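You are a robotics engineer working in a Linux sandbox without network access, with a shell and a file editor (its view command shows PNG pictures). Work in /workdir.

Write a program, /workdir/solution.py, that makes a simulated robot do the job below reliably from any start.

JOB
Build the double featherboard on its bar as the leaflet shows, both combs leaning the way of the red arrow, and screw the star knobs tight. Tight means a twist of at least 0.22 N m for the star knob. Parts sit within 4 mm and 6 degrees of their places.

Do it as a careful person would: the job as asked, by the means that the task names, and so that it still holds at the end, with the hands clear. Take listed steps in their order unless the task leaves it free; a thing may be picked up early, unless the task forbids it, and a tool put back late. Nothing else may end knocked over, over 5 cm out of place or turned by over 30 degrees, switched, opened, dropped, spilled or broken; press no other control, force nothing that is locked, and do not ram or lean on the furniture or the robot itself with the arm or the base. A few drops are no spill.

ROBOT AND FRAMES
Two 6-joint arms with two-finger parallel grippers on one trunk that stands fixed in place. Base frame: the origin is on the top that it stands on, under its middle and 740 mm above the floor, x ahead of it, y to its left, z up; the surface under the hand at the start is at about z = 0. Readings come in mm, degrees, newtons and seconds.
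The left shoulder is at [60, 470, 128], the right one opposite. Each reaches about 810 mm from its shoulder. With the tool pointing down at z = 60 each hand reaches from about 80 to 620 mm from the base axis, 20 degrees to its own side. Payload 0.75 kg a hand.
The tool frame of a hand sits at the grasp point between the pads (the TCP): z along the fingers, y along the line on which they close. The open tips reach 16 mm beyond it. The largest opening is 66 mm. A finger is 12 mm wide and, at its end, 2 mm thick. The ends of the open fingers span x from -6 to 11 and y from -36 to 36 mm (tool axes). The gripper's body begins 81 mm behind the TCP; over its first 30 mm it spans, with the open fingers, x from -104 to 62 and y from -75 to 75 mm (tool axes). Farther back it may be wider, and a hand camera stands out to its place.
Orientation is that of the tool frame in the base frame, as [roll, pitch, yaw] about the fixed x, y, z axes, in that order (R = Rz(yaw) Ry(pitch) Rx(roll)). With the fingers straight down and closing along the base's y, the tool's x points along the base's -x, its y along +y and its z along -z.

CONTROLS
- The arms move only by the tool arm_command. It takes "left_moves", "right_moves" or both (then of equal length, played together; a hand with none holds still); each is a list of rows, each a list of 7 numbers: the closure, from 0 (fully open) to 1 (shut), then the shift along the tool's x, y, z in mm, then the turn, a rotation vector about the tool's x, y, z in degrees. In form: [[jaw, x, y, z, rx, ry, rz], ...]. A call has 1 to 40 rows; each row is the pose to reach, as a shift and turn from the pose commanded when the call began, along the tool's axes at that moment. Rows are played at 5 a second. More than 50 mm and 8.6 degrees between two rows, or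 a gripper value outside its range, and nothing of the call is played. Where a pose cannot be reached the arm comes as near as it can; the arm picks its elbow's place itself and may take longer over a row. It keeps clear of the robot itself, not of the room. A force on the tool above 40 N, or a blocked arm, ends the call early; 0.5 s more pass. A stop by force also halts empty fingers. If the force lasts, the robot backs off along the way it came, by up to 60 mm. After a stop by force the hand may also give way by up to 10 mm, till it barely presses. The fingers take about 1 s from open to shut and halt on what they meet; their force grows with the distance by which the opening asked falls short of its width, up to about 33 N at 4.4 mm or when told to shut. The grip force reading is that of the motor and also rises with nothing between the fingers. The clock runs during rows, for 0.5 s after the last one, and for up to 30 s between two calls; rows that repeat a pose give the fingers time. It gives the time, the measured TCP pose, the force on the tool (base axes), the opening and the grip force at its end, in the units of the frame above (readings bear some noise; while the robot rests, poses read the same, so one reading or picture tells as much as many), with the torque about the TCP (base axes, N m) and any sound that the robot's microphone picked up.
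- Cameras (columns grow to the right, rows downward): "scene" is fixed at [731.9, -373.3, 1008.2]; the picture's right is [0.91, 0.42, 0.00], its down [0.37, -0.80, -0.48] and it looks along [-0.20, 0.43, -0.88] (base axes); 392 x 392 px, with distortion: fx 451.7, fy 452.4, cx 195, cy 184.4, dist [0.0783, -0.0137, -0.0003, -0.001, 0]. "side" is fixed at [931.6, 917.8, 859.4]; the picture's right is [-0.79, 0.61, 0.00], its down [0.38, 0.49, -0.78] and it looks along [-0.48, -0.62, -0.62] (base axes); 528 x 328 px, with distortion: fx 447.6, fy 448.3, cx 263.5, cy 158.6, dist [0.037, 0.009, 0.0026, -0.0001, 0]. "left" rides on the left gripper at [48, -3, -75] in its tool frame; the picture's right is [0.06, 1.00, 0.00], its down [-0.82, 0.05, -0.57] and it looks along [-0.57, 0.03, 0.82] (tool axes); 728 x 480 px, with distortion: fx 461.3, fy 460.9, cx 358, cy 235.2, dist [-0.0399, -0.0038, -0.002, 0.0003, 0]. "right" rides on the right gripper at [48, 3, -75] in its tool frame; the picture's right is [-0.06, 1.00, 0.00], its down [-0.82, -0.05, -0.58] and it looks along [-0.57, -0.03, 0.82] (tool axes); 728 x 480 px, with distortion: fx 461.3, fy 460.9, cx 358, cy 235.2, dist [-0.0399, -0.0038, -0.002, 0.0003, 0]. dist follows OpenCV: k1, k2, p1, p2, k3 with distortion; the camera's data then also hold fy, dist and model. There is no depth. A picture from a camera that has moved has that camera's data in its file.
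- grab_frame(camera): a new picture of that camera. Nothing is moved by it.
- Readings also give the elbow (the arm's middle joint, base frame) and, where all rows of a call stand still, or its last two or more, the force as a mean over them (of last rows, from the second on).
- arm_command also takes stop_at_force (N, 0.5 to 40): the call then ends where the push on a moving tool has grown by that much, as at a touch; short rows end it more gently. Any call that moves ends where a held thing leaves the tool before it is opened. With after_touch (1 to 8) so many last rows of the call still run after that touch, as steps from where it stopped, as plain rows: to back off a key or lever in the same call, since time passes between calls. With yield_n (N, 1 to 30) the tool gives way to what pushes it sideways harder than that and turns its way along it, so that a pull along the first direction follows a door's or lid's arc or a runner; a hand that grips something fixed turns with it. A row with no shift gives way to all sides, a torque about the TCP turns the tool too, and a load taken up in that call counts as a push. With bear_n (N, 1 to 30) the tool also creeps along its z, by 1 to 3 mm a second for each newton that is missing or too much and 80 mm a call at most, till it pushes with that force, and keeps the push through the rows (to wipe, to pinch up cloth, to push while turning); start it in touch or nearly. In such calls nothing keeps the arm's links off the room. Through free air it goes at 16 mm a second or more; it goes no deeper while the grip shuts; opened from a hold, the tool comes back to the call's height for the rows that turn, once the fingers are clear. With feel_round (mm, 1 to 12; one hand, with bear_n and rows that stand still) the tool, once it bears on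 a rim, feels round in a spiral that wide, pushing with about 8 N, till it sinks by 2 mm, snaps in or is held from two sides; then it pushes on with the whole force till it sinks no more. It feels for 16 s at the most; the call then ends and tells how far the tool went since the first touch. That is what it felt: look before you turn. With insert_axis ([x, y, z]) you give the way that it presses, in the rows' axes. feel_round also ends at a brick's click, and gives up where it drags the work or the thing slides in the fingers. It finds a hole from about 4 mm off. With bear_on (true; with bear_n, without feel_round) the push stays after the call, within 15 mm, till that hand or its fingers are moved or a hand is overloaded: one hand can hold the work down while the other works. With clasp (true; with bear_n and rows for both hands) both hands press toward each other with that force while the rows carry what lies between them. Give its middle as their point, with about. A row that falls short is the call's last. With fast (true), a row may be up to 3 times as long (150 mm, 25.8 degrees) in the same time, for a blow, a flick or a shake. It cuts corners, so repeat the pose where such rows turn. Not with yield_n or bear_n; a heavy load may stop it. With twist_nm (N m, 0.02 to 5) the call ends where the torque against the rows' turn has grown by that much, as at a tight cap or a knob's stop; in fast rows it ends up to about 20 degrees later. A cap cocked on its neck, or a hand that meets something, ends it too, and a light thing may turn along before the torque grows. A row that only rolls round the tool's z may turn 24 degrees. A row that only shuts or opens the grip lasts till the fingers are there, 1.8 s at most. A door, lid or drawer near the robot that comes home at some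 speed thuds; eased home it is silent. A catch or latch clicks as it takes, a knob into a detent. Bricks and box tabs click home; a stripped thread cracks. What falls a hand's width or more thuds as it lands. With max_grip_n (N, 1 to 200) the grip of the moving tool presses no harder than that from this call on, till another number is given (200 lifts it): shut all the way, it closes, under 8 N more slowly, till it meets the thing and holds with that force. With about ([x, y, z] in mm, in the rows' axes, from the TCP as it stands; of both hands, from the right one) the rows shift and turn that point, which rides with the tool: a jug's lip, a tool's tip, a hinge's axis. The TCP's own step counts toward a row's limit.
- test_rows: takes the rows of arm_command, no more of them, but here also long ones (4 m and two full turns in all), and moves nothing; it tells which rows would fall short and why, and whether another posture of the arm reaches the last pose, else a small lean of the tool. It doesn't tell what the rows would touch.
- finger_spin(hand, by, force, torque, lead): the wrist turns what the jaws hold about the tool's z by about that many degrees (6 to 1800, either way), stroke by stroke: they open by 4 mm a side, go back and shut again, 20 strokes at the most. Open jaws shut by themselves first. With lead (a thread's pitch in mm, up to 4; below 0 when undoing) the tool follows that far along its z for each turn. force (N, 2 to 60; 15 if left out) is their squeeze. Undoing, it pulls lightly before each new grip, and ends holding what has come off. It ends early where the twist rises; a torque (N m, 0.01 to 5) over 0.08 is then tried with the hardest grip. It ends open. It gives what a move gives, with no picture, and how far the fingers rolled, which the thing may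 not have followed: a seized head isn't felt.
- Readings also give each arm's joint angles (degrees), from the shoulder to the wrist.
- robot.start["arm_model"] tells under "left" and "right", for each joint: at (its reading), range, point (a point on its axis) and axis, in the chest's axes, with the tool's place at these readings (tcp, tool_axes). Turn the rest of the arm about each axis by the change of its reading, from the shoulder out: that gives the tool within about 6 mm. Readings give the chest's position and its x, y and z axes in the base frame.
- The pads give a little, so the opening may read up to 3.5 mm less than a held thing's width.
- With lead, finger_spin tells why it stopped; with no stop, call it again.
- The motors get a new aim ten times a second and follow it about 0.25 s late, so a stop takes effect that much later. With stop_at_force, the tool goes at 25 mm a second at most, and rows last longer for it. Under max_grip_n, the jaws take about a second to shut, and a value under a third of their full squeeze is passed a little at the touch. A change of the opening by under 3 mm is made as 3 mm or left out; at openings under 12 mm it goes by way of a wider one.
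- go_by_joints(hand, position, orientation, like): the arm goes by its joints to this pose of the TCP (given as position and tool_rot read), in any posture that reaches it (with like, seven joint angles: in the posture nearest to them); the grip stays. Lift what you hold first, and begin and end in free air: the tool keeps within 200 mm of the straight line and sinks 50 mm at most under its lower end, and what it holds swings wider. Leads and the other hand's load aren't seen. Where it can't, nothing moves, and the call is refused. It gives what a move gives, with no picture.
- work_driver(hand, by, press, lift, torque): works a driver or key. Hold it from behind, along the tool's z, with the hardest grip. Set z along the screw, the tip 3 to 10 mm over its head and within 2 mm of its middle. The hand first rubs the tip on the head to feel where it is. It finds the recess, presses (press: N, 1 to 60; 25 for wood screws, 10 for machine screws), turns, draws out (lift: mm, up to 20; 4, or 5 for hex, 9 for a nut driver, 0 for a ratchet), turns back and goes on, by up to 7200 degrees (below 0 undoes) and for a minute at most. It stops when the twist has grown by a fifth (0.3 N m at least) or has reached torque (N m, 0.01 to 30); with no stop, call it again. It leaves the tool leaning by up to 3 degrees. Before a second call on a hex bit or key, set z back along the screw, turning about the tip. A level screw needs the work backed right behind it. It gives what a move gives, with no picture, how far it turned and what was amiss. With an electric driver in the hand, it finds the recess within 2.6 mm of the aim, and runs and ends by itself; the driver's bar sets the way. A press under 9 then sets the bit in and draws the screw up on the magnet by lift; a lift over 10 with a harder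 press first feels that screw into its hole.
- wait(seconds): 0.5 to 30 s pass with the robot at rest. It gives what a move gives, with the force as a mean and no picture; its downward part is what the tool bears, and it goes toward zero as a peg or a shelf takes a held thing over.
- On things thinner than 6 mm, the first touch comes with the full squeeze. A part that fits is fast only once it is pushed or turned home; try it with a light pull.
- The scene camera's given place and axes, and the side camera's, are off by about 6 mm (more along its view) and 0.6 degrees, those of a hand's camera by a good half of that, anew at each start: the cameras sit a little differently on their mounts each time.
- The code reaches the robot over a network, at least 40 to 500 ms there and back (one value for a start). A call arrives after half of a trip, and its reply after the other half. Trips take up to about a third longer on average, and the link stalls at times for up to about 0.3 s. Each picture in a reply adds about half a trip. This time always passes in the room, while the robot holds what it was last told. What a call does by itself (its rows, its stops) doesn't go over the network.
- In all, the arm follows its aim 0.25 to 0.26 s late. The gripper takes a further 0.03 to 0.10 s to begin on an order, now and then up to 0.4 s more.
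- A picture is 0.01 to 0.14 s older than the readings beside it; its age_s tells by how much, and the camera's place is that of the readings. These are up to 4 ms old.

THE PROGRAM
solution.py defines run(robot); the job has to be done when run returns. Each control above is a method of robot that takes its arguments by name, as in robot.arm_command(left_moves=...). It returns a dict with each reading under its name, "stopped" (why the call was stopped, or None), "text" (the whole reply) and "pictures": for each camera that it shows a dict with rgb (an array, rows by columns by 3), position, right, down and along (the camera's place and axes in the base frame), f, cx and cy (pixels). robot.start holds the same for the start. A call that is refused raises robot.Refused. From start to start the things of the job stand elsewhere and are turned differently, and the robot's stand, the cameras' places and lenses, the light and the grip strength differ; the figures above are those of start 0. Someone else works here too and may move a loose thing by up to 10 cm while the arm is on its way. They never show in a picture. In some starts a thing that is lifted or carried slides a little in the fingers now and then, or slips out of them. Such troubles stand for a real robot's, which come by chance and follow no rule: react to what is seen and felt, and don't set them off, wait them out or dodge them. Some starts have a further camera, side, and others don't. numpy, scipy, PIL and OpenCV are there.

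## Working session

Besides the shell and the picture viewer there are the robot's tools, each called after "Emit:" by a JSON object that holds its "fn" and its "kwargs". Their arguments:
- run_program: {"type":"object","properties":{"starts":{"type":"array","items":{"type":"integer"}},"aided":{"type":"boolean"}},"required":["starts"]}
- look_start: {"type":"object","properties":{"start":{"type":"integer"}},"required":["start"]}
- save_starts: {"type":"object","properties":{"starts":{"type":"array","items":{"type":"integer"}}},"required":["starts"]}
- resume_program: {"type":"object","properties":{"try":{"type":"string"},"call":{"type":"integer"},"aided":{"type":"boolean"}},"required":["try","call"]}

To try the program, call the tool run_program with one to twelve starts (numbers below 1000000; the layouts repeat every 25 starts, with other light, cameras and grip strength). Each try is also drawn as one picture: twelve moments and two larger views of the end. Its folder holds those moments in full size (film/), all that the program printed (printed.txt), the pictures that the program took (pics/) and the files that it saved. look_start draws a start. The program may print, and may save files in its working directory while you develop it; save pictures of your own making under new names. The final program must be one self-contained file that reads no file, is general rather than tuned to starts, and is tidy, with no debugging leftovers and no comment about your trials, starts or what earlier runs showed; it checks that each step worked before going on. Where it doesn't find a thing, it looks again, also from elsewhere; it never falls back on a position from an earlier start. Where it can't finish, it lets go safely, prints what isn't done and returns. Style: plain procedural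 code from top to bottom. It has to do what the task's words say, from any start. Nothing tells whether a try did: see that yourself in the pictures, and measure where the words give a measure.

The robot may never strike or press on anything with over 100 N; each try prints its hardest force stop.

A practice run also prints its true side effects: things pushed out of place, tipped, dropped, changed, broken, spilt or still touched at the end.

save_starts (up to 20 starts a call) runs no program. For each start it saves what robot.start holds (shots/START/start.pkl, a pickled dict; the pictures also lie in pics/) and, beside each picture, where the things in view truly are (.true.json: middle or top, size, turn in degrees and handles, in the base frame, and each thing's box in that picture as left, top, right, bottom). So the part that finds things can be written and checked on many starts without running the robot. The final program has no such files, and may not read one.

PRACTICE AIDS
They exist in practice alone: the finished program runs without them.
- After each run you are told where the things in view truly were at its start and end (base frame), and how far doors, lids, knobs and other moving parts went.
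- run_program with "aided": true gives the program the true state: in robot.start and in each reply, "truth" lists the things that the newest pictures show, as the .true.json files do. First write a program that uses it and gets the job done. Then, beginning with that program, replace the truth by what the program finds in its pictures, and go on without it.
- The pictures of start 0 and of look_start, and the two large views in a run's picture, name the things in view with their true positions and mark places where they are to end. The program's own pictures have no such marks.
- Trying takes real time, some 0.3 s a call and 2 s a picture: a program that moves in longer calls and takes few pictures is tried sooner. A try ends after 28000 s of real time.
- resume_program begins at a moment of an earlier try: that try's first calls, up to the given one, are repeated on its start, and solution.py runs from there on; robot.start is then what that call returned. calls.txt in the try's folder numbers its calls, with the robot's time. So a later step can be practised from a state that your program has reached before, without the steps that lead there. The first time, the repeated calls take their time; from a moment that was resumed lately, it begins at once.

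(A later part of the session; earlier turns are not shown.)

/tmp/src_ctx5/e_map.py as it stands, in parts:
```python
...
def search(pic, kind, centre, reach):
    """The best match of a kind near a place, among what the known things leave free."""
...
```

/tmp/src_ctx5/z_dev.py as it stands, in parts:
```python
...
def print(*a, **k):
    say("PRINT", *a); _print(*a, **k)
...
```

Emit:
{"fn": "run_program", "kwargs": {"starts": [17,18,19,20,21,22,23,24,12,16,1,3], "aided": true}}

```text
start 17: the program ran to its end; ended at 1789 s after 986 calls; force stops 0; side effects: none; picture: runs/032_start17/film.png
truly, at the start (base frame, mm): ash featherboard middle [458.0, -205.0, 18.0], turned 94.0 degrees; ash featherboard middle [462.0, 299.0, 18.0], turned -93.0 degrees; walnut spacer middle [527.0, -203.0, 18.0], turned 76.0 degrees; thick brass washer middle [580.0, -215.0, 21.0], turned 90.0 degrees; walnut spacer middle [530.0, 269.0, 18.0], turned 166.0 degrees; thick brass washer middle [580.0, 305.0, 21.0], turned 90.0 degrees; star knob middle [565.0, -130.0, 20.0], turned 13.0 degrees; star knob middle [669.0, 67.0, 20.0], turned 97.0 degrees; featherboard leaflet middle [225.0, 4.0, 133.0], turned 82.0 degrees; mitre slot bar middle [505.0, 45.0, 49.0], turned 90.0 degrees; featherboard kit board middle [550.0, 45.0, 12.0], turned 90.0 degrees
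truly, at the end (base frame, mm): ash featherboard middle [500.0, 46.0, 27.0], turned 89.0 degrees; ash featherboard middle [498.0, 46.0, 63.0], turned 90.0 degrees; walnut spacer middle [505.0, 1.0, 45.0], turned 90.0 degrees; thick brass washer middle [504.0, 0.0, 74.0], turned 104.0 degrees; walnut spacer middle [505.0, 90.0, 45.0], turned 135.0 degrees; thick brass washer middle [506.0, 90.0, 74.0], turned 60.0 degrees; star knob middle [506.0, 0.0, 86.0], turned -4.0 degrees; star knob middle [506.0, 91.0, 86.0], turned 51.0 degrees
The featherboard is built and both knobs are tight.

start 18: the program ran to its end; ended at 1756 s after 909 calls; force stops 0; side effects: none; picture: runs/032_start18/film.png
truly, at the start (base frame, mm): ash featherboard middle [362.0, -163.0, 18.0], turned 81.0 degrees; ash featherboard middle [365.0, 281.0, 18.0], turned -100.0 degrees; walnut spacer middle [518.0, -118.0, 18.0], turned 4.0 degrees; thick brass washer middle [530.0, -165.0, 21.0], turned 90.0 degrees; walnut spacer middle [525.0, 280.0, 18.0], turned 90.0 degrees; thick brass washer middle [530.0, 355.0, 21.0], turned 90.0 degrees; star knob middle [607.0, 213.0, 20.0], turned -36.0 degrees; star knob middle [650.0, 136.0, 20.0], turned -87.0 degrees; featherboard leaflet middle [175.0, 95.0, 133.0], turned 85.0 degrees; mitre slot bar middle [455.0, 95.0, 49.0], turned 90.0 degrees; featherboard kit board middle [500.0, 95.0, 12.0], turned 90.0 degrees
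truly, at the end (base frame, mm): ash featherboard middle [447.0, 95.0, 63.0], turned 89.0 degrees; ash featherboard middle [450.0, 96.0, 27.0], turned 90.0 degrees; walnut spacer middle [455.0, 50.0, 45.0], turned 14.0 degrees; thick brass washer middle [455.0, 50.0, 74.0], turned 115.0 degrees; walnut spacer middle [455.0, 140.0, 45.0], turned 62.0 degrees; thick brass washer middle [455.0, 140.0, 74.0], turned 59.0 degrees; star knob middle [455.0, 138.0, 86.0], turned -94.0 degrees; star knob middle [454.0, 49.0, 86.0], turned -127.0 degrees
Trouble: the fingers have missed a comb
The featherboard is built and both knobs are tight.

start 19: the program ran to its end; ended at 1644 s after 891 calls; force stops 0; side effects: none; picture: runs/032_start19/film.png
truly, at the start (base frame, mm): ash featherboard middle [466.0, -274.0, 18.0], turned 1.0 degrees; ash featherboard middle [431.0, 252.0, 18.0], turned 59.0 degrees; walnut spacer middle [451.0, -214.0, 18.0], turned -162.0 degrees; thick brass washer middle [580.0, -215.0, 21.0], turned 90.0 degrees; walnut spacer middle [533.0, 255.0, 18.0], turned -123.0 degrees; thick brass washer middle [580.0, 305.0, 21.0], turned 90.0 degrees; star knob middle [642.0, -11.0, 20.0], turned 133.0 degrees; star knob middle [635.0, 72.0, 20.0], turned -159.0 degrees; featherboard leaflet middle [206.0, 37.0, 133.0], turned 83.0 degrees; mitre slot bar middle [505.0, 45.0, 49.0], turned 90.0 degrees; featherboard kit board middle [550.0, 45.0, 12.0], turned 90.0 degrees
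truly, at the end (base frame, mm): ash featherboard middle [497.0, 47.0, 63.0], turned 90.0 degrees; ash featherboard middle [498.0, 45.0, 27.0], turned 90.0 degrees; walnut spacer middle [505.0, 0.0, 45.0], turned -41.0 degrees; thick brass washer middle [506.0, 0.0, 74.0], turned 86.0 degrees; walnut spacer middle [505.0, 91.0, 45.0], turned -138.0 degrees; thick brass washer middle [506.0, 90.0, 74.0], turned 89.0 degrees; star knob middle [505.0, 2.0, 86.0], turned 106.0 degrees; star knob middle [504.0, 91.0, 86.0], turned 156.0 degrees
The featherboard is built and both knobs are tight.

start 20: the program ran to its end; ended at 1756 s after 957 calls; force stops 0; side effects: none; picture: runs/032_start20/film.png
truly, at the start (base frame, mm): ash featherboard middle [359.0, -223.0, 18.0], turned 33.0 degrees; ash featherboard middle [387.0, 306.0, 18.0], turned 148.0 degrees; walnut spacer middle [482.0, -172.0, 18.0], turned -137.0 degrees; thick brass washer middle [530.0, -165.0, 21.0], turned 90.0 degrees; walnut spacer middle [536.0, 405.0, 18.0], turned -171.0 degrees; thick brass washer middle [530.0, 355.0, 21.0], turned 90.0 degrees; star knob middle [656.0, -6.0, 20.0], turned 168.0 degrees; star knob middle [660.0, 269.0, 20.0], turned -154.0 degrees; featherboard leaflet middle [164.0, 15.0, 133.0], turned 90.0 degrees; mitre slot bar middle [455.0, 95.0, 49.0], turned 90.0 degrees; featherboard kit board middle [500.0, 95.0, 12.0], turned 90.0 degrees
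truly, at the end (base frame, mm): ash featherboard middle [450.0, 97.0, 63.0], turned 90.0 degrees; ash featherboard middle [447.0, 97.0, 27.0], turned 90.0 degrees; walnut spacer middle [455.0, 51.0, 45.0], turned -121.0 degrees; thick brass washer middle [455.0, 51.0, 74.0], turned 105.0 degrees; walnut spacer middle [455.0, 141.0, 45.0], turned 159.0 degrees; thick brass washer middle [455.0, 141.0, 74.0], turned 60.0 degrees; star knob middle [454.0, 141.0, 86.0], turned 157.0 degrees; star knob middle [454.0, 51.0, 86.0], turned 160.0 degrees
Trouble: the right arm was stopped: stopped in row 25 (right hand): the held thing left the tool; the commanded pose is now the measured one
The featherboard is built and both knobs are tight.

start 21: the program ran to its end; ended at 1706 s after 922 calls; force stops 0; side effects: none; picture: runs/032_start21/film.png
truly, at the start (base frame, mm): ash featherboard middle [444.0, -150.0, 18.0], turned 90.0 degrees; ash featherboard middle [468.0, 330.0, 18.0], turned 99.0 degrees; walnut spacer middle [541.0, -165.0, 18.0], turned 25.0 degrees; thick brass washer middle [580.0, -215.0, 21.0], turned 90.0 degrees; walnut spacer middle [538.0, 303.0, 18.0], turned 178.0 degrees; thick brass washer middle [580.0, 305.0, 21.0], turned 90.0 degrees; star knob middle [650.0, 51.0, 20.0], turned -30.0 degrees; star knob middle [656.0, 151.0, 20.0], turned -62.0 degrees; featherboard leaflet middle [212.0, 14.0, 133.0], turned 99.0 degrees; mitre slot bar middle [505.0, 45.0, 49.0], turned 90.0 degrees; featherboard kit board middle [550.0, 45.0, 12.0], turned 90.0 degrees
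truly, at the end (base frame, mm): ash featherboard middle [499.0, 44.0, 63.0], turned 92.0 degrees; ash featherboard middle [500.0, 45.0, 27.0], turned 90.0 degrees; walnut spacer middle [506.0, -1.0, 45.0], turned 54.0 degrees; thick brass washer middle [506.0, -1.0, 74.0], turned 120.0 degrees; walnut spacer middle [505.0, 89.0, 45.0], turned 149.0 degrees; thick brass washer middle [506.0, 89.0, 74.0], turned 70.0 degrees; star knob middle [506.0, -2.0, 86.0], turned -52.0 degrees; star knob middle [506.0, 88.0, 86.0], turned -93.0 degrees
Trouble: the left arm was stopped: stopped in row 3 (left hand): the held thing left the tool; the commanded pose is now the measured one
The featherboard is built and both knobs are tight.

start 22: the program ran to its end; ended at 1738 s after 963 calls; force stops 0; side effects: none; picture: runs/032_start22/film.png
truly, at the start (base frame, mm): ash featherboard middle [412.0, -268.0, 18.0], turned 173.0 degrees; ash featherboard middle [444.0, 367.0, 18.0], turned -8.0 degrees; walnut spacer middle [535.0, -215.0, 18.0], turned -30.0 degrees; thick brass washer middle [580.0, -215.0, 21.0], turned 90.0 degrees; walnut spacer middle [526.0, 246.0, 18.0], turned 155.0 degrees; thick brass washer middle [580.0, 305.0, 21.0], turned 90.0 degrees; star knob middle [549.0, -308.0, 20.0], turned -101.0 degrees; star knob middle [677.0, 64.0, 20.0], turned 163.0 degrees; featherboard leaflet middle [232.0, 28.0, 133.0], turned 82.0 degrees; mitre slot bar middle [505.0, 45.0, 49.0], turned 90.0 degrees; featherboard kit board middle [550.0, 45.0, 12.0], turned 90.0 degrees
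truly, at the end (base frame, mm): ash featherboard middle [499.0, 46.0, 27.0], turned 90.0 degrees; ash featherboard middle [499.0, 46.0, 63.0], turned 90.0 degrees; walnut spacer middle [505.0, 1.0, 45.0], turned -16.0 degrees; thick brass washer middle [505.0, 0.0, 74.0], turned 101.0 degrees; walnut spacer middle [505.0, 90.0, 45.0], turned 152.0 degrees; thick brass washer middle [506.0, 90.0, 74.0], turned 58.0 degrees; star knob middle [505.0, -1.0, 86.0], turned -114.0 degrees; star knob middle [505.0, 91.0, 86.0], turned 111.0 degrees
Trouble: the left arm was stopped: stopped in row 14 (left hand): the held thing left the tool; the commanded pose is now the measured one
The featherboard is built and both knobs are tight.

start 23: the program ran to its end; ended at 1577 s after 912 calls; force stops 0; side effects: none; picture: runs/032_start23/film.png
truly, at the start (base frame, mm): ash featherboard middle [437.0, -178.0, 18.0], turned -121.0 degrees; ash featherboard middle [434.0, 245.0, 18.0], turned 81.0 degrees; walnut spacer middle [537.0, -214.0, 18.0], turned -23.0 degrees; thick brass washer middle [580.0, -215.0, 21.0], turned 90.0 degrees; walnut spacer middle [528.0, 235.0, 18.0], turned -145.0 degrees; thick brass washer middle [580.0, 305.0, 21.0], turned 90.0 degrees; star knob middle [658.0, -230.0, 20.0], turned -13.0 degrees; star knob middle [716.0, 221.0, 20.0], turned 46.0 degrees; featherboard leaflet middle [202.0, 3.0, 133.0], turned 95.0 degrees; mitre slot bar middle [505.0, 45.0, 49.0], turned 90.0 degrees; featherboard kit board middle [550.0, 45.0, 12.0], turned 90.0 degrees
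truly, at the end (base frame, mm): ash featherboard middle [497.0, 45.0, 63.0], turned 90.0 degrees; ash featherboard middle [498.0, 45.0, 27.0], turned 89.0 degrees; walnut spacer middle [505.0, 0.0, 45.0], turned -4.0 degrees; thick brass washer middle [504.0, 0.0, 74.0], turned 111.0 degrees; walnut spacer middle [506.0, 90.0, 45.0], turned -145.0 degrees; thick brass washer middle [505.0, 90.0, 74.0], turned 75.0 degrees; star knob middle [506.0, 0.0, 86.0], turned -6.0 degrees; star knob middle [506.0, 90.0, 86.0], turned -19.0 degrees
The featherboard is built and both knobs are tight.

start 24: the program ran to its end; ended at 1679 s after 989 calls; force stops 0; side effects: none; picture: runs/032_start24/film.png
truly, at the start (base frame, mm): ash featherboard middle [386.0, -197.0, 18.0], turned 171.0 degrees; ash featherboard middle [363.0, 400.0, 18.0], turned -87.0 degrees; walnut spacer middle [502.0, -115.0, 18.0], turned 131.0 degrees; thick brass washer middle [530.0, -165.0, 21.0], turned 90.0 degrees; walnut spacer middle [499.0, 294.0, 18.0], turned 100.0 degrees; thick brass washer middle [530.0, 355.0, 21.0], turned 90.0 degrees; star knob middle [659.0, -50.0, 20.0], turned 36.0 degrees; star knob middle [647.0, 74.0, 20.0], turned -36.0 degrees; featherboard leaflet middle [158.0, 76.0, 133.0], turned 90.0 degrees; mitre slot bar middle [455.0, 95.0, 49.0], turned 90.0 degrees; featherboard kit board middle [500.0, 95.0, 12.0], turned 90.0 degrees
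truly, at the end (base frame, mm): ash featherboard middle [451.0, 93.0, 63.0], turned 90.0 degrees; ash featherboard middle [451.0, 93.0, 27.0], turned 90.0 degrees; walnut spacer middle [456.0, 48.0, 45.0], turned 130.0 degrees; thick brass washer middle [457.0, 48.0, 74.0], turned 101.0 degrees; walnut spacer middle [457.0, 138.0, 45.0], turned 86.0 degrees; thick brass washer middle [456.0, 138.0, 74.0], turned 76.0 degrees; star knob middle [457.0, 49.0, 86.0], turned 49.0 degrees; star knob middle [456.0, 137.0, 86.0], turned -93.0 degrees
Trouble: the right arm was stopped: stopped in row 6 (right hand): the held thing left the tool; the commanded pose is now the measured one
The featherboard is built and both knobs are tight.

start 12: the program ran to its end; ended at 1852 s after 916 calls; force stops 0; side effects: none; picture: runs/032_start12/film.png
truly, at the start (base frame, mm): ash featherboard middle [367.0, -188.0, 18.0], turned -94.0 degrees; ash featherboard middle [388.0, 363.0, 18.0], turned -57.0 degrees; walnut spacer middle [460.0, -134.0, 18.0], turned 63.0 degrees; thick brass washer middle [530.0, -165.0, 21.0], turned 90.0 degrees; walnut spacer middle [480.0, 341.0, 18.0], turned 10.0 degrees; thick brass washer middle [530.0, 355.0, 21.0], turned 90.0 degrees; star knob middle [666.0, 78.0, 20.0], turned -108.0 degrees; star knob middle [626.0, 384.0, 20.0], turned 24.0 degrees; featherboard leaflet middle [179.0, 77.0, 133.0], turned 96.0 degrees; mitre slot bar middle [455.0, 95.0, 49.0], turned 90.0 degrees; featherboard kit board middle [500.0, 95.0, 12.0], turned 90.0 degrees
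truly, at the end (base frame, mm): ash featherboard middle [450.0, 95.0, 63.0], turned 90.0 degrees; ash featherboard middle [448.0, 95.0, 27.0], turned 90.0 degrees; walnut spacer middle [455.0, 50.0, 45.0], turned 61.0 degrees; thick brass washer middle [455.0, 49.0, 74.0], turned 108.0 degrees; walnut spacer middle [456.0, 139.0, 45.0], turned -21.0 degrees; thick brass washer middle [456.0, 139.0, 74.0], turned 61.0 degrees; star knob middle [454.0, 48.0, 86.0], turned -164.0 degrees; star knob middle [456.0, 138.0, 86.0], turned -56.0 degrees
Trouble: the right arm was stopped: stopped in row 10 (right hand): the held thing left the tool; the commanded pose is now the measured one
The featherboard is built and both knobs are tight.

start 16: the program ran to its end; ended at 1496 s after 932 calls; force stops 0; side effects: none; picture: runs/032_start16/film.png
truly, at the start (base frame, mm): ash featherboard middle [422.0, -209.0, 18.0], turned 12.0 degrees; ash featherboard middle [449.0, 330.0, 18.0], turned 77.0 degrees; walnut spacer middle [545.0, -98.0, 18.0], turned 68.0 degrees; thick brass washer middle [530.0, -165.0, 21.0], turned 90.0 degrees; walnut spacer middle [549.0, 287.0, 18.0], turned -40.0 degrees; thick brass washer middle [530.0, 355.0, 21.0], turned 90.0 degrees; star knob middle [510.0, 214.0, 20.0], turned -121.0 degrees; star knob middle [652.0, 225.0, 20.0], turned -90.0 degrees; mitre slot bar middle [455.0, 95.0, 49.0], turned 90.0 degrees; featherboard leaflet middle [192.0, 73.0, 133.0], turned 85.0 degrees; featherboard kit board middle [500.0, 95.0, 12.0], turned 90.0 degrees
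truly, at the end (base frame, mm): ash featherboard middle [450.0, 94.0, 63.0], turned 90.0 degrees; ash featherboard middle [447.0, 94.0, 27.0], turned 90.0 degrees; walnut spacer middle [455.0, 49.0, 45.0], turned 99.0 degrees; thick brass washer middle [456.0, 49.0, 74.0], turned 118.0 degrees; walnut spacer middle [456.0, 139.0, 45.0], turned -69.0 degrees; thick brass washer middle [456.0, 139.0, 74.0], turned 46.0 degrees; star knob middle [454.0, 139.0, 86.0], turned -164.0 degrees; star knob middle [455.0, 48.0, 86.0], turned -129.0 degrees
Trouble: the fingers have missed a knob
Trouble: the fingers have missed a knob
Trouble: the fingers have missed a knob
Trouble: the fingers have missed a knob
The featherboard is built and both knobs are tight.

start 1: the program ran to its end; ended at 1586 s after 884 calls; force stops 0; side effects: none; picture: runs/032_start1/film.png
truly, at the start (base frame, mm): ash featherboard middle [456.0, -215.0, 18.0], turned 79.0 degrees; ash featherboard middle [419.0, 342.0, 18.0], turned -114.0 degrees; walnut spacer middle [537.0, -209.0, 18.0], turned 75.0 degrees; thick brass washer middle [580.0, -215.0, 21.0], turned 90.0 degrees; walnut spacer middle [523.0, 286.0, 18.0], turned -174.0 degrees; thick brass washer middle [580.0, 305.0, 21.0], turned 90.0 degrees; star knob middle [640.0, 53.0, 20.0], turned 93.0 degrees; star knob middle [639.0, 167.0, 20.0], turned -44.0 degrees; featherboard leaflet middle [209.0, -16.0, 133.0], turned 95.0 degrees; mitre slot bar middle [505.0, 45.0, 49.0], turned 90.0 degrees; featherboard kit board middle [550.0, 45.0, 12.0], turned 90.0 degrees
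truly, at the end (base frame, mm): ash featherboard middle [500.0, 46.0, 63.0], turned 90.0 degrees; ash featherboard middle [497.0, 46.0, 27.0], turned 89.0 degrees; walnut spacer middle [505.0, 0.0, 45.0], turned 78.0 degrees; thick brass washer middle [506.0, 0.0, 74.0], turned 86.0 degrees; walnut spacer middle [506.0, 90.0, 45.0], turned 172.0 degrees; thick brass washer middle [506.0, 90.0, 74.0], turned 60.0 degrees; star knob middle [506.0, 0.0, 86.0], turned 52.0 degrees; star knob middle [505.0, 88.0, 86.0], turned -93.0 degrees
The featherboard is built and both knobs are tight.

start 3: the program ran to its end; ended at 1573 s after 895 calls; force stops 0; side effects: none; picture: runs/032_start3/film.png
truly, at the start (base frame, mm): ash featherboard middle [450.0, -261.0, 18.0], turned -75.0 degrees; ash featherboard middle [415.0, 318.0, 18.0], turned -163.0 degrees; walnut spacer middle [527.0, -138.0, 18.0], turned -71.0 degrees; thick brass washer middle [580.0, -215.0, 21.0], turned 90.0 degrees; walnut spacer middle [575.0, 230.0, 18.0], turned 90.0 degrees; thick brass washer middle [580.0, 305.0, 21.0], turned 90.0 degrees; star knob middle [562.0, -295.0, 20.0], turned -68.0 degrees; star knob middle [635.0, 154.0, 20.0], turned 166.0 degrees; featherboard leaflet middle [201.0, 60.0, 133.0], turned 94.0 degrees; mitre slot bar middle [505.0, 45.0, 49.0], turned 90.0 degrees; featherboard kit board middle [550.0, 45.0, 12.0], turned 90.0 degrees
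truly, at the end (base frame, mm): ash featherboard middle [498.0, 45.0, 63.0], turned 90.0 degrees; ash featherboard middle [497.0, 44.0, 27.0], turned 90.0 degrees; walnut spacer middle [506.0, -1.0, 45.0], turned -57.0 degrees; thick brass washer middle [506.0, -1.0, 74.0], turned 95.0 degrees; walnut spacer middle [505.0, 89.0, 45.0], turned 76.0 degrees; thick brass washer middle [506.0, 89.0, 74.0], turned 60.0 degrees; star knob middle [506.0, -2.0, 86.0], turned -77.0 degrees; star knob middle [505.0, 90.0, 86.0], turned 125.0 degrees
The featherboard is built and both knobs are tight.
```

```bash
cd /workdir; for f in runs/032*; do echo $f $(awk '/PLAN/{k=$4} / studs /{printf "%s%s ", substr(k,1,1), ($4=="None")?"-":"+"} /STOPPED/{printf "[slip %s] ",k} /missed/{printf "[miss] "}' $f/log.txt); done; grep -B14 -A3 "missed a comb" runs/032_start18/log.txt | cut -c1-220; echo; grep -n -B9 -A2 "missed a knob" runs/032_start16/log.txt | cut -c1-200 | head -70
```

```text
runs/032_start1 c+ s+ s+ c+ w+ w- w+ k+ k+
runs/032_start12 c+ s+ s+ [slip comb] c+ w+ w+ k+ k+
runs/032_start16 c+ s+ s- s+ c+ w+ w+ k+ k+ [miss] [miss] [miss] [miss]
runs/032_start17 c+ s+ s- s+ c+ w+ w- w- w- w+ k+ k+
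runs/032_start18 c+ s+ s+ [miss] c+ w+ w+ k+ k+
runs/032_start19 c+ s+ s+ c+ w+ w- w+ k+ k+
runs/032_start20 c+ s+ s+ [slip comb] c+ w+ w+ k- k+ k+
runs/032_start21 [slip comb] c+ s+ s+ c+ w+ w+ k+ k+
runs/032_start22 c+ s+ s+ [slip comb] c+ w+ w+ k+ k+
runs/032_start23 c+ s+ s+ c+ w+ w+ k+ k+
runs/032_start24 c+ s+ s+ [slip comb] c- c- c+ w+ w+ k+ k+
runs/032_start3 c+ s+ s+ c- c+ w+ w+ k+ k+
 422.6 #186   load [ 0.06 -0.09  0.01 -0.28 -0.06 -0.  ] ['f0.91'] 1 f0.91 w 26.2 in bar [-44.38  -1.68 113.69] tilt [ 0.12 -0.59] truth [455.0, 50.0, 131.0] yaw 18.0 tilt 0 z [122.0, 141.0]
 428.3 #191    look r 
 428.3 #191   load [-0.02  0.02 -0.01  0.04  0.07 -0.  ] ['f0.90'] 1 f0.90 w 26.2 in bar [-45.56  -0.43  95.07] tilt [ 0.18 -0.21] truth [454.0, 49.0, 112.0] yaw 18.0 tilt 0 z [103.0, 122.0]
 428.3 #191   tip [-0.83 -0.15  0.  ] 2 f0.89
 442.1 #201    look r 
 442.1 #201   load [ 0.05  0.03 -0.02  0.15  0.06 -0.  ] ['f0.90'] 1 f0.90 w 26.2 in bar [-44.58   3.21  71.73] tilt [ 0.2  -0.26] truth [451.0, 49.0, 89.0] yaw 18.0 tilt 0 z [80.0, 99.0]
 442.1 #201   studs [-0.58 -3.51 -3.8 ] [-1.5 -0.8  4.2] [-0.3  0.4  2.8] [ 1.7  1.5 -0.1] [ 2.9 -0.5 -0.1] [ 1.7  1.  -0.1] [ 0.4  3.1 -8.3] [ 2.  3. -1.]
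 446.7 #202   down [0.67 0.79 1.  ] [1.1 1.2 1.3]
 452.9 #207    look r co* f0.99 u2 | kn f0.87 u8 | sp* f0.92 u5
 452.9 #207 FITTED spacer [-44.34  -0.27  27.73] -29.77 truth [455.0, 50.0, 46.0] yaw 15.0 tilt 0 z [37.0, 55.0]
 452.9 #207 PLAN comb right lean 40 cost 6.52 at [ 365.93 -163.57    9.1 ] to [ 0.   6.8 45.6] 
 465.9 #211    look r co f0.97 u6 | ba f0.77 u22
 479.6 #222   close_in miss [ 1.    0.24 -0.27] offset [-2.04 -0.47 -1.69] [-2.4 -1.9  1.2]
 482.3 #223   shut 0.0 23.9 [-1.1 -0.8 -0.1]
 482.3 #223 PRINT Trouble: the fingers have missed a comb
 487.5 #226   visit comb [ 366.07 -163.81    9.05]
 499.3 #230    look r co f0.01 c- X | co* f0.99 u2 | sp* f0.90 u8
 499.3 #230   visited True [ 438.62 -232.33    9.09] truth [434.0, -232.0, 18.0] yaw 82.0 tilt 0 z [9.0, 27.0] [['load'], ['co', 'c+', 'f0.98', 'u70362']]

260-1079.7 #665 FITTED knob [-45.    -0.08  73.85] -135.99 truth [455.0, 49.0, 94.0] yaw -100.0 tilt 0 z [83.0, 105.0]
261-1079.7 #665 STROKES ('left', 25, np.float64(-81.8099153829863), 72)
262-1086.1 #668    look l co* f0.98 u6 | kn* f0.93 u2 | kn* f0.94 u4
263-1097.5 #680   close_in miss [ 1.01 -0.66  1.22] offset [ 1.25  0.15 -2.12] [-2.6  3.2  0.5]
264-1098.9 #681   shut 35.9 32.6 [-2.1  2.6 -0.4]
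265-1101.7 #682   stroke z 73.9 72 idle 0.07 M 0.07 w 35.9 off [-0.4  -1.33  5.2 ] [-1.2  0.1  0.9] False
266-1107.4 #685   shut 35.9 32.3 [-1.6  4.4 -0.2]
267-1110.2 #686   stroke z 73.65 72 idle 0.07 M 0.09 w 35.4 off [0.52 1.68 3.27] [-2.   0.4  0.5] False
268-1115.9 #689   shut 27.1 32.7 [-3.5  5.2  0. ]
269:1115.9 #689 PRINT Trouble: the fingers have missed a knob
270-1120.0 #692 STROKES ('left', 20, np.float64(-81.82160095592351), 72)
271-1123.0 #695    look l co* f0.98 u17 | kn* f0.93 u26 | kn* f0.92 u6
--
293-1230.2 #760   shut 35.7 33.0 [-2.1  2.7  0.8]
294-1233.0 #761   stroke z 71.55 72 idle 0.08 M 0.12 w 35.9 off [0.78 2.12 4.01] [-3.3  2.8  1.9] False
295-1238.9 #764   shut 35.5 32.9 [-2.3  2.9  0.4]
296-1241.8 #765   stroke z 71.3 72 idle 0.08 M 0.05 w 35.7 off [0.33 1.16 4.11] [-2.4  2.3  0.2] False
297-1247.2 #768   shut 35.5 32.9 [-2.9  4.4  0.3]
298-1250.0 #769   stroke z 71.05 72 idle 0.08 M 0.04 w 34.2 off [1.76 2.78 3.43] [-2.8  2.8  0.8] False
299-1255.8 #772   shut 33.6 33.1 [-2.8  4.9  1.2]
300-1258.7 #773   stroke z 70.8 72 idle 0.08 M 0.12 w 33.4 off [2.08 3.81 4.49] [-3.8  4.9  1.2] False
301-1264.5 #776   shut 27.1 33.1 [-1.4  2.3  3. ]
302:1264.5 #776 PRINT Trouble: the fingers have missed a knob
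303-1268.7 #779 STROKES ('left', 20, np.float64(-81.82807284781549), 72)
304-1270.7 #782    look l co* f0.96 u20 | kn* f0.92 u25 | kn* f0.93 u3
--
308-1291.8 #799   shut 35.9 33.1 [-0.2  0.6  2.5]
309-1294.6 #800   stroke z 70.32 72 idle 0.07 M 0.09 w 35.9 off [0.53 1.78 3.8 ] [-3.6  4.1  1.9] False
310-1300.4 #803   shut 35.9 32.5 [-2.2  4.   1.1]
311-1303.2 #804   stroke z 70.07 73 idle 0.07 M 0.08 w 35.7 off [1.   2.06 3.82] [-2.9  3.8  1.3] False
312-1308.7 #807   shut 35.5 33.4 [-2.7  4.   0. ]
313-1311.5 #808   stroke z 69.82 72 idle 0.07 M 0.15 w 27.1 off [3.34 6.49 3.56] [-4.   5.9  0.7] False
314-1317.7 #811   shut 36.8 32.6 [-1.5  3.6 -0.3]
315-1320.5 #812   stroke z 69.57 73 idle 0.07 M 0.08 w 36.8 off [-0.15  1.2   3.38] [-3.8  3.4  0.9] False
316-1326.2 #815   shut 27.1 33.4 [-1.5  1.6  3.5]
317:1326.2 #815 PRINT Trouble: the fingers have missed a knob
318-1330.2 #818 STROKES ('left', 25, np.float64(-81.8248747155641), 72)
319-1333.0 #821    look l co* f0.98 u9 | kn* f0.91 u24 | kn* f0.93 u1
--
321-1347.3 #834   shut 35.7 32.9 [-3.4  2.9  1.6]
322-1349.5 #835   stroke z 69.32 55 idle 0.07 M 0.06 w 35.7 off [0.39 0.17 3.6 ] [-2.  -0.2 -0.1] False
323-1355.3 #838   shut 35.9 32.9 [-3.1  4.1  0.5]
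324-1358.2 #839   stroke z 69.13 72 idle 0.07 M 0.06 w 35.7 off [0.73 1.3  2.76] [-1.8  1.  -0.2] False
325-1363.6 #842   shut 35.5 33.0 [-2.8  2.1  0.2]
326-1366.5 #843   stroke z 68.88 72 idle 0.07 M 0.11 w 35.2 off [0.84 2.41 3.11] [-2.6  3.   0.4] False
327-1372.1 #846   shut 35.1 32.9 [-1.6  2.5 -0.8]
328-1375.0 #847   stroke z 68.63 72 idle 0.07 M 0.11 w 33.8 off [3.03 3.41 3.22] [-3.   2.4  0.7] False
329-1380.4 #850   shut 27.1 32.9 [-4.7  6.   0.5]
330:1380.4 #850 PRINT Trouble: the fingers have missed a knob
331-1384.4 #853 STROKES ('left', 25, np.float64(-81.82490885654607), 72)
332-1387.0 #856    look l co* f0.96 u11 | kn* f0.73 u22 | kn* f0.94 u1
```

```bash
cd /workdir; sed -n '196,292p;332,360p' runs/032_start16/log.txt | cut -c1-190 | grep -v "shut 3[56]"; grep ERR -A1 runs/032_start16/log.txt
```

```text
 794.7 #471   stroke z 71.63 72 idle 0.07 M 0.07 w 34.2 off [1.05 2.18 3.05] [-2.5  2.9  0.4] False
 800.4 #474   shut 34.9 32.8 [-3.   3.4  0.1]
 803.1 #475   stroke z 71.38 72 idle 0.07 M 0.09 w 34.5 off [2.17 1.61 1.92] [-1.9  1.2  0.8] False
 808.7 #478   shut 34.9 33.4 [-1.3  1.7  0.7]
 811.5 #479   stroke z 71.13 73 idle 0.07 M 0.11 w 34.6 off [1.08 1.3  1.56] [-1.4  0.3 -0.3] False
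 820.0 #483   stroke z 70.87 72 idle 0.07 M 0.09 w 35.2 off [-0.21  0.31  2.87] [-2.2  0.1  0.5] False
 828.2 #487   stroke z 70.63 72 idle 0.07 M 0.05 w 35.4 off [-0.33 -0.03  2.1 ] [-1.3 -1.   0.2] False
 833.6 #490   shut 34.9 33.0 [-1.7  2.2  0. ]
 836.4 #491   stroke z 70.38 72 idle 0.07 M 0.07 w 34.8 off [0.7  0.94 1.47] [-0.7 -0.1  0.1] False
 842.5 #497    look l co* f0.99 u1 | kn* f0.88 u4 | wa* f0.90 u5
 859.3 #512   close_in miss [-0.85 -0.66  0.62] offset [ 0.02  0.41 -3.45] [-0.1 -0.2  1.2]
 863.5 #514   stroke z 70.03 69 idle 0.07 M 0.08 w 35.7 off [0.53 1.14 2.98] [-2.5  0.4  0.2] False
 869.1 #517   shut 34.6 32.3 [-2.7  1.7  0.3]
 871.9 #518   stroke z 69.79 72 idle 0.07 M 0.07 w 34.6 off [0.81 0.31 1.61] [-2.4  0.1 -0.1] False
 877.7 #521   shut 34.6 32.8 [-1.8  0.9  0.5]
 880.5 #522   stroke z 69.54 72 idle 0.07 M 0.12 w 34.6 off [0.6  0.51 1.58] [-1.8  1.1 -1.3] False
 889.0 #526   stroke z 69.29 72 idle 0.07 M 0.1 w 34.9 off [0.52 0.94 2.73] [-3.8  1.9  1.9] False
 894.5 #529   shut 34.6 33.5 [-2.2  3.4  0.5]
 897.3 #530   stroke z 69.04 72 idle 0.07 M 0.1 w 34.5 off [1.81 1.41 2.03] [-1.6  1.8 -0.5] False
 902.7 #533   shut 34.6 33.2 [-2.6  2.6 -0.1]
 905.5 #534   stroke z 68.79 72 idle 0.07 M 0.09 w 34.5 off [0.91 1.04 1.55] [-1.3  0.8  0.2] False
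 910.9 #537   shut 34.6 33.2 [-3.   2.9  0.1]
 913.7 #538   stroke z 68.54 72 idle 0.07 M 0.06 w 34.6 off [0.92 1.13 1.67] [-0.4  1.2 -0.2] False
 919.4 #541   shut 34.8 32.3 [-2.6  2.8  0.2]
 925.0 #546   stroke z 68.29 72 idle 0.08 M 0.09 0.08 0.08 0.1 0.08 w 34.6 off [0.94 0.45 1.91] [-1.1  1.3  0. ] False
 931.2 #552    look l co* f0.98 u14 | kn* f0.93 u6 | wa* f0.46 c- X
 946.5 #565   close_in miss [ 0.77 -0.59 -0.19] offset [ 1.49 -0.5  -0.81] [-3.2  2.5  0.1]
 952.9 #570   stroke z 67.95 68 idle 0.07 M 0.07 0.05 0.03 0.06 w 35.5 off [-0.09 -1.61  3.07] [-2.   0.   0.3] False
 963.6 #577   stroke z 67.71 72 idle 0.07 M 0.1 0.04 0.06 0.03 w 35.9 off [0.3  0.47 2.42] [-3.9  2.1  1. ] False
 975.0 #585   stroke z 67.46 72 idle 0.07 M 0.06 0.06 0.06 0.08 0.1 w 35.5 off [0.3  1.06 3.05] [-1.6  1.9  0.6] False
 986.4 #593   stroke z 67.21 72 idle 0.07 M 0.04 0.03 0.1 0.09 0.05 w 35.5 off [0.4  0.76 2.39] [-1.4  1.9  0.5] False
 997.9 #601   stroke z 66.96 72 idle 0.07 M 0.08 0.1 0.07 0.04 0.03 w 34.5 off [0.73 2.49 2.92] [-1.2  2.3  1. ] False
1003.5 #604   shut 34.2 33.1 [-3.2  3.   0.9]
1009.2 #609   stroke z 66.71 72 idle 0.07 M 0.09 0.05 0.11 0.19 0.12 w 33.9 off [1.01 2.79 2.8 ] [-2.1  2.5  0.6] False
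1015.0 #612   shut 34.5 33.0 [-2.7  3.2 -0.4]
1019.4 #616   stroke z 66.47 73 idle 0.07 M 0.31 0.4 0.4 0.49 w 34.5 off [-2.07  1.07  2.19] [ 1.5 -1.2  1.4] True
1024.7 #621    look l co* f0.98 u6 | kn* f0.96 u7
1024.7 #621 TIGHT [44.4  -0.08 66.62] truth [454.0, 140.0, 86.0] yaw -164.0 tilt 0 z [75.0, 97.0]
1024.7 #621 PLAN knob left lean 30 cost 1.52 at [661.76 230.06   9.14] to [-45.   0.  74.] 
1033.3 #625    look l kn f0.88 u5
1044.2 #636   close_in miss [ 0.02 -0.48 -0.64] offset [ 0.2  -1.03 -2.6 ] [-4.1  2.2 -0.4]
1048.9 #640    look l 
1048.9 #640   load [ 0.83  0.24 -0.82 -0.32 -0.42  0.5 ] ['f0.91'] 1 f0.91 w 35.9 in bar [ 130.07 -194.42   17.51] tilt [-0.31  0.5 ] truth [650.0, 223.0, 39.0] yaw -90.0 tilt 1 z [27.0, 50.
1057.8 #644    look l 
1057.8 #644   load [ 0.01  0.06 -0.08  0.18  0.2  -0.05] ['f0.94'] 1 f0.94 w 35.9 in bar [-45.71   1.29 112.03] tilt [ 0.32 -0.14] truth [453.0, 48.0, 132.0] yaw -100.0 tilt 0 z [121.0, 143.
1062.1 #649    look l wa* f0.97 u5
1062.1 #649   load [ 0.01 -0.02 -0.06 -0.02 -0.03 -0.04] ['f0.95'] 1 f0.95 w 35.9 in bar [-44.07   1.07  96.88] tilt [-0.23 -0.07] truth [454.0, 49.0, 117.0] yaw -100.0 tilt 0 z [106.0, 128.
1062.1 #649   tip [ 0.19  0.15 -0.  ] 2 f0.86
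1073.3 #659    look l wa* f0.92 u4
1073.3 #659   load [ 0.09  0.13  0.15  0.75  0.06 -0.4 ] ['f0.96'] 1 f0.96 w 35.7 in bar [-43.91   0.32  73.44] tilt [ 0.02 -0.82] truth [454.0, 49.0, 94.0] yaw -100.0 tilt 1 z [83.0, 105.0]
1073.3 #659   studs [ 0.26  2.22 -3.14] [0.1 0.7 5.9] [-0.6  0.3  2.6] [-1.   0.1 -0.5] [-1.9 -1.1 -0.8] [-2.1 -1.6 -0.8] [ 1.2  0.6 -6.7] [ 1.3 -1.2  1.4]
1074.4 #660   down [ 1.23  0.13 -0.62] [ 4.6 -3.6 -1.6]
1079.7 #665    look l kn* f0.92 u0
1079.7 #665 FITTED knob [-45.    -0.08  73.85] -135.99 truth [455.0, 49.0, 94.0] yaw -100.0 tilt 0 z [83.0, 105.0]
1079.7 #665 STROKES ('left', 25, np.float64(-81.8099153829863), 72)
1086.1 #668    look l co* f0.98 u6 | kn* f0.93 u2 | kn* f0.94 u4
1097.5 #680   close_in miss [ 1.01 -0.66  1.22] offset [ 1.25  0.15 -2.12] [-2.6  3.2  0.5]
1101.7 #682   stroke z 73.9 72 idle 0.07 M 0.07 w 35.9 off [-0.4  -1.33  5.2 ] [-1.2  0.1  0.9] False
1110.2 #686   stroke z 73.65 72 idle 0.07 M 0.09 w 35.4 off [0.52 1.68 3.27] [-2.   0.4  0.5] False
1115.9 #689   shut 27.1 32.7 [-3.5  5.2  0. ]
1115.9 #689 PRINT Trouble: the fingers have missed a knob
1120.0 #692 STROKES ('left', 20, np.float64(-81.82160095592351), 72)
1123.0 #695    look l co* f0.98 u17 | kn* f0.93 u26 | kn* f0.92 u6
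1136.2 #707   close_in miss [-1.35  0.59 -1.26] offset [ 2.69 -0.44 -3.14] [-3.   3.  -0.2]
1139.8 #709   stroke z 73.72 54 idle 0.07 M 0.08 w 35.7 off [0.04 0.88 3.26] [-2.   1.3 -1.1] False
1148.0 #713   stroke z 73.53 72 idle 0.07 M 0.09 w 35.9 off [0.73 1.96 3.28] [-2.7  3.   1.2] False
1156.5 #717   stroke z 73.28 73 idle 0.07 M 0.08 w 35.7 off [0.61 1.94 3.52] [-2.8  2.4  0. ] False
1165.0 #721   stroke z 73.03 72 idle 0.07 M 0.09 w 33.4 off [1.53 4.06 3.64] [-3.5  4.9 -1. ] False
1171.1 #724   shut 33.8 33.1 [-3.6  5.4  0.8]
1173.9 #725   stroke z 72.78 72 idle 0.07 M 0.11 w 33.3 off [2.87 4.02 4.33] [-2.3  3.2  1.9] False
1179.5 #728   shut 33.9 32.9 [-1.6  3.4 -0.3]
1182.3 #729   stroke z 72.53 72 idle 0.08 M 0.08 w 33.9 off [1.54 3.27 3.16] [-3.5  3.2 -0.2] False
1188.2 #732   shut 33.9 33.4 [-3.   3.2  2.7]
1191.0 #733   stroke z 72.28 73 idle 0.08 M 0.09 w 33.9 off [1.46 3.4  3.74] [-3.3  3.6  0. ] False
1196.6 #736   shut 33.9 33.2 [-1.2  1.2  4.2]
1199.4 #737   stroke z 72.03 72 idle 0.08 M 0.1 w 33.9 off [1.44 3.08 3.58] [-4.2  5.   2.1] False
1205.5 #743    look l kn* f0.89 u12
1220.4 #755   close_in miss [ 1.22  0.94 -0.53] offset [ 0.02 -0.56 -2.95] [-2.   3.2 -0.3]
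1224.6 #757   stroke z 71.77 63 idle 0.08 M 0.09 w 35.5 off [-0.6  -1.04  4.54] [ 0.1 -0.4  0. ] False
1387.0 #856    look l co* f0.96 u11 | kn* f0.73 u22 | kn* f0.94 u1
1401.0 #870   close_in miss [-0.62  1.03 -0.84] offset [ 1.05 -0.94 -2.18] [-2.1  2.9 -0.5]
1407.1 #875   stroke z 68.38 55 idle 0.07 M 0.03 0.05 0.09 0.07 w 35.5 off [0.74 0.82 3.34] [-2.4  3.   0.1] False
1418.5 #883   stroke z 68.2 72 idle 0.07 M 0.03 0.06 0.07 0.13 0.11 w 35.5 off [0.82 1.21 2.94] [-2.2  0.9 -0.6] False
1429.5 #891   stroke z 67.95 72 idle 0.07 M 0.08 0.04 0.1 0.08 0.09 w 35.5 off [1.24 2.04 4.19] [-4.4  4.   0.9] False
1440.6 #899   stroke z 67.7 73 idle 0.08 M 0.1 0.12 0.1 0.09 0.11 w 35.1 off [1.65 2.43 3.9 ] [-3.4  3.5  1.2] False
1446.3 #902   shut 34.9 33.4 [-2.3  2.9 -0.7]
1451.9 #907   stroke z 67.45 72 idle 0.07 M 0.09 0.02 0.04 0.06 0.07 w 34.9 off [1.15 1.92 2.57] [-3.3  2.1  0.5] False
1457.7 #910   shut 34.9 33.3 [-2.6  3.  -0.6]
1463.5 #915   stroke z 67.2 72 idle 0.07 M 0.09 0.07 0.09 0.07 0.08 w 34.0 off [2.27 3.68 3.54] [-2.4  3.4  0.1] False
1469.2 #918   shut 33.3 33.0 [-3.5  4.9  0.5]
1476.9 #925   stroke z 66.95 73 idle 0.07 M 0.09 0.21 0.23 0.33 0.43 0.45 0.54 w 33.1 off [0.89 4.2  3.49] [-4.8  5.4  1.5] True
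1482.5 #930    look l kn* f0.92 u16
1482.5 #930 TIGHT [-45.59  -0.23  66.88] truth [455.0, 48.0, 86.0] yaw -129.0 tilt 0 z [75.0, 97.0]
1482.5 #930 PRINT The featherboard is built and both knobs are tight.
1496.0 #932 END cpu 22.05
 179.1 #69 ERR left [ 0.41 -0.15 -0.05 -1.22 -3.1   3.65 -0.74  3.87 -0.06 -0.17  0.23  0.05  0.41 -2.14  2.64  0.24  0.04  0.11] 
     sd [0.35 0.19 0.14 0.03 0.11 0.25 2.79 2.39 1.05 0.1  0.15 0.29 0.29 0.34 0.52 0.06 0.15 0.21]
 179.1 #69 ERR right [-0.74  0.08 -0.22  2.9  -2.54  2.84  2.35 -4.58  0.65  0.    0.03 -0.06  3.58  1.54 -0.84  0.22 -0.28 -0.2 ] 
     sd [0.35 0.28 0.23 0.05 0.14 0.27 2.92 2.55 1.51 0.17 0.17 0.29 0.43 0.41 0.72 0.08 0.15 0.21]
```

```bash
cd /workdir; cat > tools/strokes.py <<'EOF'
import sys,glob,re,numpy as np
for f in sorted(sum([glob.glob(f'/workdir/runs/{p}*/log.txt') for p in sys.argv[1:]],[])):
    rows=[];out=[]
    def flush():
        if rows:
            a=np.array(rows); out.append('%s n%d w %.1f/%.1f fwd %.1f/%.1f side %.1f z %.1f pk %.2f'%(head,len(a),np.median(a[:,0]),a[:,0].min(),np.median(a[:,1]),a[:,1].min(),np.median(a[:,2]),np.median(a[:,3]),a[-1,4])); rows.clear()
    for l in open(f):
        m=re.search(r"STROKES \('(\w)\w+', (\d+), np.float64\((.*?)\), (\d+)",l)
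        if m: h=np.radians(float(m[3])); head='%s%s %4d'%(m[1],m[2],float(m[3]))
        m=re.search(r"stroke z .* M (.*) w (\S+) off \[(.*?)\]",l)
        if m:
            o=np.array(m[3].split(),float); rows.append((float(m[2]),o[0]*np.cos(h)+o[1]*np.sin(h),-o[0]*np.sin(h)+o[1]*np.cos(h),o[2],max(map(float,m[1].split()))))
        if 'TIGHT' in l: flush()
    flush(); print(f.split('/')[-2].ljust(12),' | '.join(out))
EOF
python3 tools/strokes.py 031 032
```

```text
031_start10  r40   10 n31 w 35.5/35.5 fwd 0.9/0.0 side -0.9 z 3.7 pk 0.48 | l30  -88 n31 w 35.8/35.0 fwd 1.2/0.0 side 0.8 z 3.7 pk 0.47
031_start11  r40   10 n31 w 35.8/35.4 fwd 1.3/-0.6 side -0.4 z 3.8 pk 0.49 | l20  -76 n31 w 35.5/35.4 fwd 1.0/-1.2 side -1.2 z 3.1 pk 0.51
031_start12  
031_start13  l20  -82 n31 w 35.5/34.8 fwd 0.4/-1.0 side -0.0 z 3.0 pk 0.50 | l20  -87 n31 w 35.7/35.0 fwd 0.9/-1.5 side 0.2 z 2.4 pk 0.42
031_start14  l25  -76 n31 w 35.8/35.5 fwd 1.5/-0.3 side 0.1 z 3.3 pk 0.51 | r40   10 n31 w 35.5/35.5 fwd -0.3/-2.4 side -1.1 z 3.1 pk 0.39
031_start15  r20    4 n31 w 35.5/35.5 fwd -0.2/-0.7 side 0.1 z 2.2 pk 0.50 | l40  -83 n31 w 35.6/35.6 fwd 1.7/0.8 side -1.6 z 5.0 pk 0.48
031_start16  
031_start4   l20  -82 n31 w 35.5/35.1 fwd -0.4/-1.4 side 0.2 z 3.8 pk 0.48 | l20  -76 n31 w 35.5/35.5 fwd 0.8/-0.0 side -0.4 z 2.1 pk 0.49
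031_start6   l20  -83 n31 w 35.6/35.2 fwd 2.0/1.0 side -1.2 z 1.1 pk 0.50 | r20   10 n31 w 35.6/34.8 fwd 0.7/-1.1 side 0.5 z 3.0 pk 0.56
031_start7   l40  -82 n31 w 35.9/35.5 fwd 0.2/-0.9 side -1.0 z 3.0 pk 0.55 | l20  -76 n31 w 35.5/35.1 fwd 0.4/-0.7 side -0.7 z 3.1 pk 0.51
031_start8   l20  -76 n31 w 35.5/35.2 fwd -0.9/-1.9 side 0.4 z 3.5 pk 0.48 | r45   22 n31 w 35.5/35.5 fwd 0.4/-0.7 side 1.0 z 2.1 pk 0.47
031_start9   l20  -76 n31 w 35.7/35.5 fwd 2.5/1.5 side -0.9 z 4.8 pk 0.45 | r40   10 n31 w 35.7/35.1 fwd 2.8/1.6 side -1.3 z 3.8 pk 0.37
032_start1   l40  -82 n31 w 35.8/35.8 fwd 1.2/0.3 side -0.9 z 4.7 pk 0.48 | l20  -76 n31 w 35.5/35.3 fwd 0.4/-0.3 side -0.8 z 3.2 pk 0.51
032_start12  l20  -81 n31 w 35.5/35.0 fwd 0.9/0.4 side 0.3 z 4.0 pk 0.50 | l20  -74 n31 w 35.7/33.8 fwd -0.3/-1.5 side 0.8 z 3.9 pk 0.49
032_start16  l20  -74 n31 w 35.2/33.9 fwd -0.4/-2.4 side 0.8 z 2.4 pk 0.49 | l25  -81 n31 w 35.5/27.1 fwd -1.9/-5.9 side 1.2 z 3.5 pk 0.54
032_start17  l20  -76 n31 w 35.6/35.6 fwd 1.0/-0.0 side -0.4 z 2.8 pk 0.56 | r40   10 n31 w 35.6/35.6 fwd 1.1/-0.1 side -0.7 z 4.6 pk 0.48
032_start18  l20  -82 n31 w 35.3/35.0 fwd 0.8/-0.0 side -1.2 z 2.6 pk 0.50 | l20  -75 n31 w 35.1/35.0 fwd 0.0/-1.2 side -0.8 z 1.6 pk 0.49
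032_start19  r40   10 n31 w 35.7/35.7 fwd 1.5/0.4 side 0.2 z 4.8 pk 0.48 | l20  -76 n31 w 35.7/35.1 fwd 1.7/0.8 side -1.6 z 3.0 pk 0.50
032_start20  l20  -75 n31 w 35.3/34.9 fwd -0.0/-0.6 side -0.7 z 0.4 pk 0.48 | l20  -82 n31 w 35.3/34.9 fwd 0.7/-0.7 side -0.7 z -0.3 pk 0.53
032_start21  l35  -82 n31 w 35.9/35.5 fwd 1.3/0.7 side -0.7 z 2.5 pk 0.52 | l20  -76 n31 w 35.5/35.5 fwd 1.0/-0.2 side -0.6 z 3.8 pk 0.53
032_start22  l20  -76 n31 w 35.6/35.3 fwd 1.3/0.5 side -0.6 z 3.0 pk 0.50 | r40   10 n31 w 35.6/35.6 fwd 0.9/-0.4 side -0.6 z 4.0 pk 0.59
032_start23  l20  -76 n31 w 35.6/35.3 fwd 0.4/-0.7 side 0.5 z 2.3 pk 0.50 | r40   10 n31 w 35.6/35.6 fwd 2.4/1.6 side -0.2 z 4.8 pk 0.52
032_start24  l20  -83 n31 w 35.3/35.3 fwd -1.7/-2.4 side 0.3 z 2.5 pk 0.52 | l20  -76 n31 w 35.6/34.6 fwd -1.8/-3.4 side 0.7 z 3.2 pk 0.50
032_start3   r40   10 n31 w 35.5/35.3 fwd 1.8/0.6 side -1.8 z 3.4 pk 0.52 | l25  -76 n31 w 35.8/35.5 fwd -0.1/-1.0 side 0.7 z 4.6 pk 0.48
```

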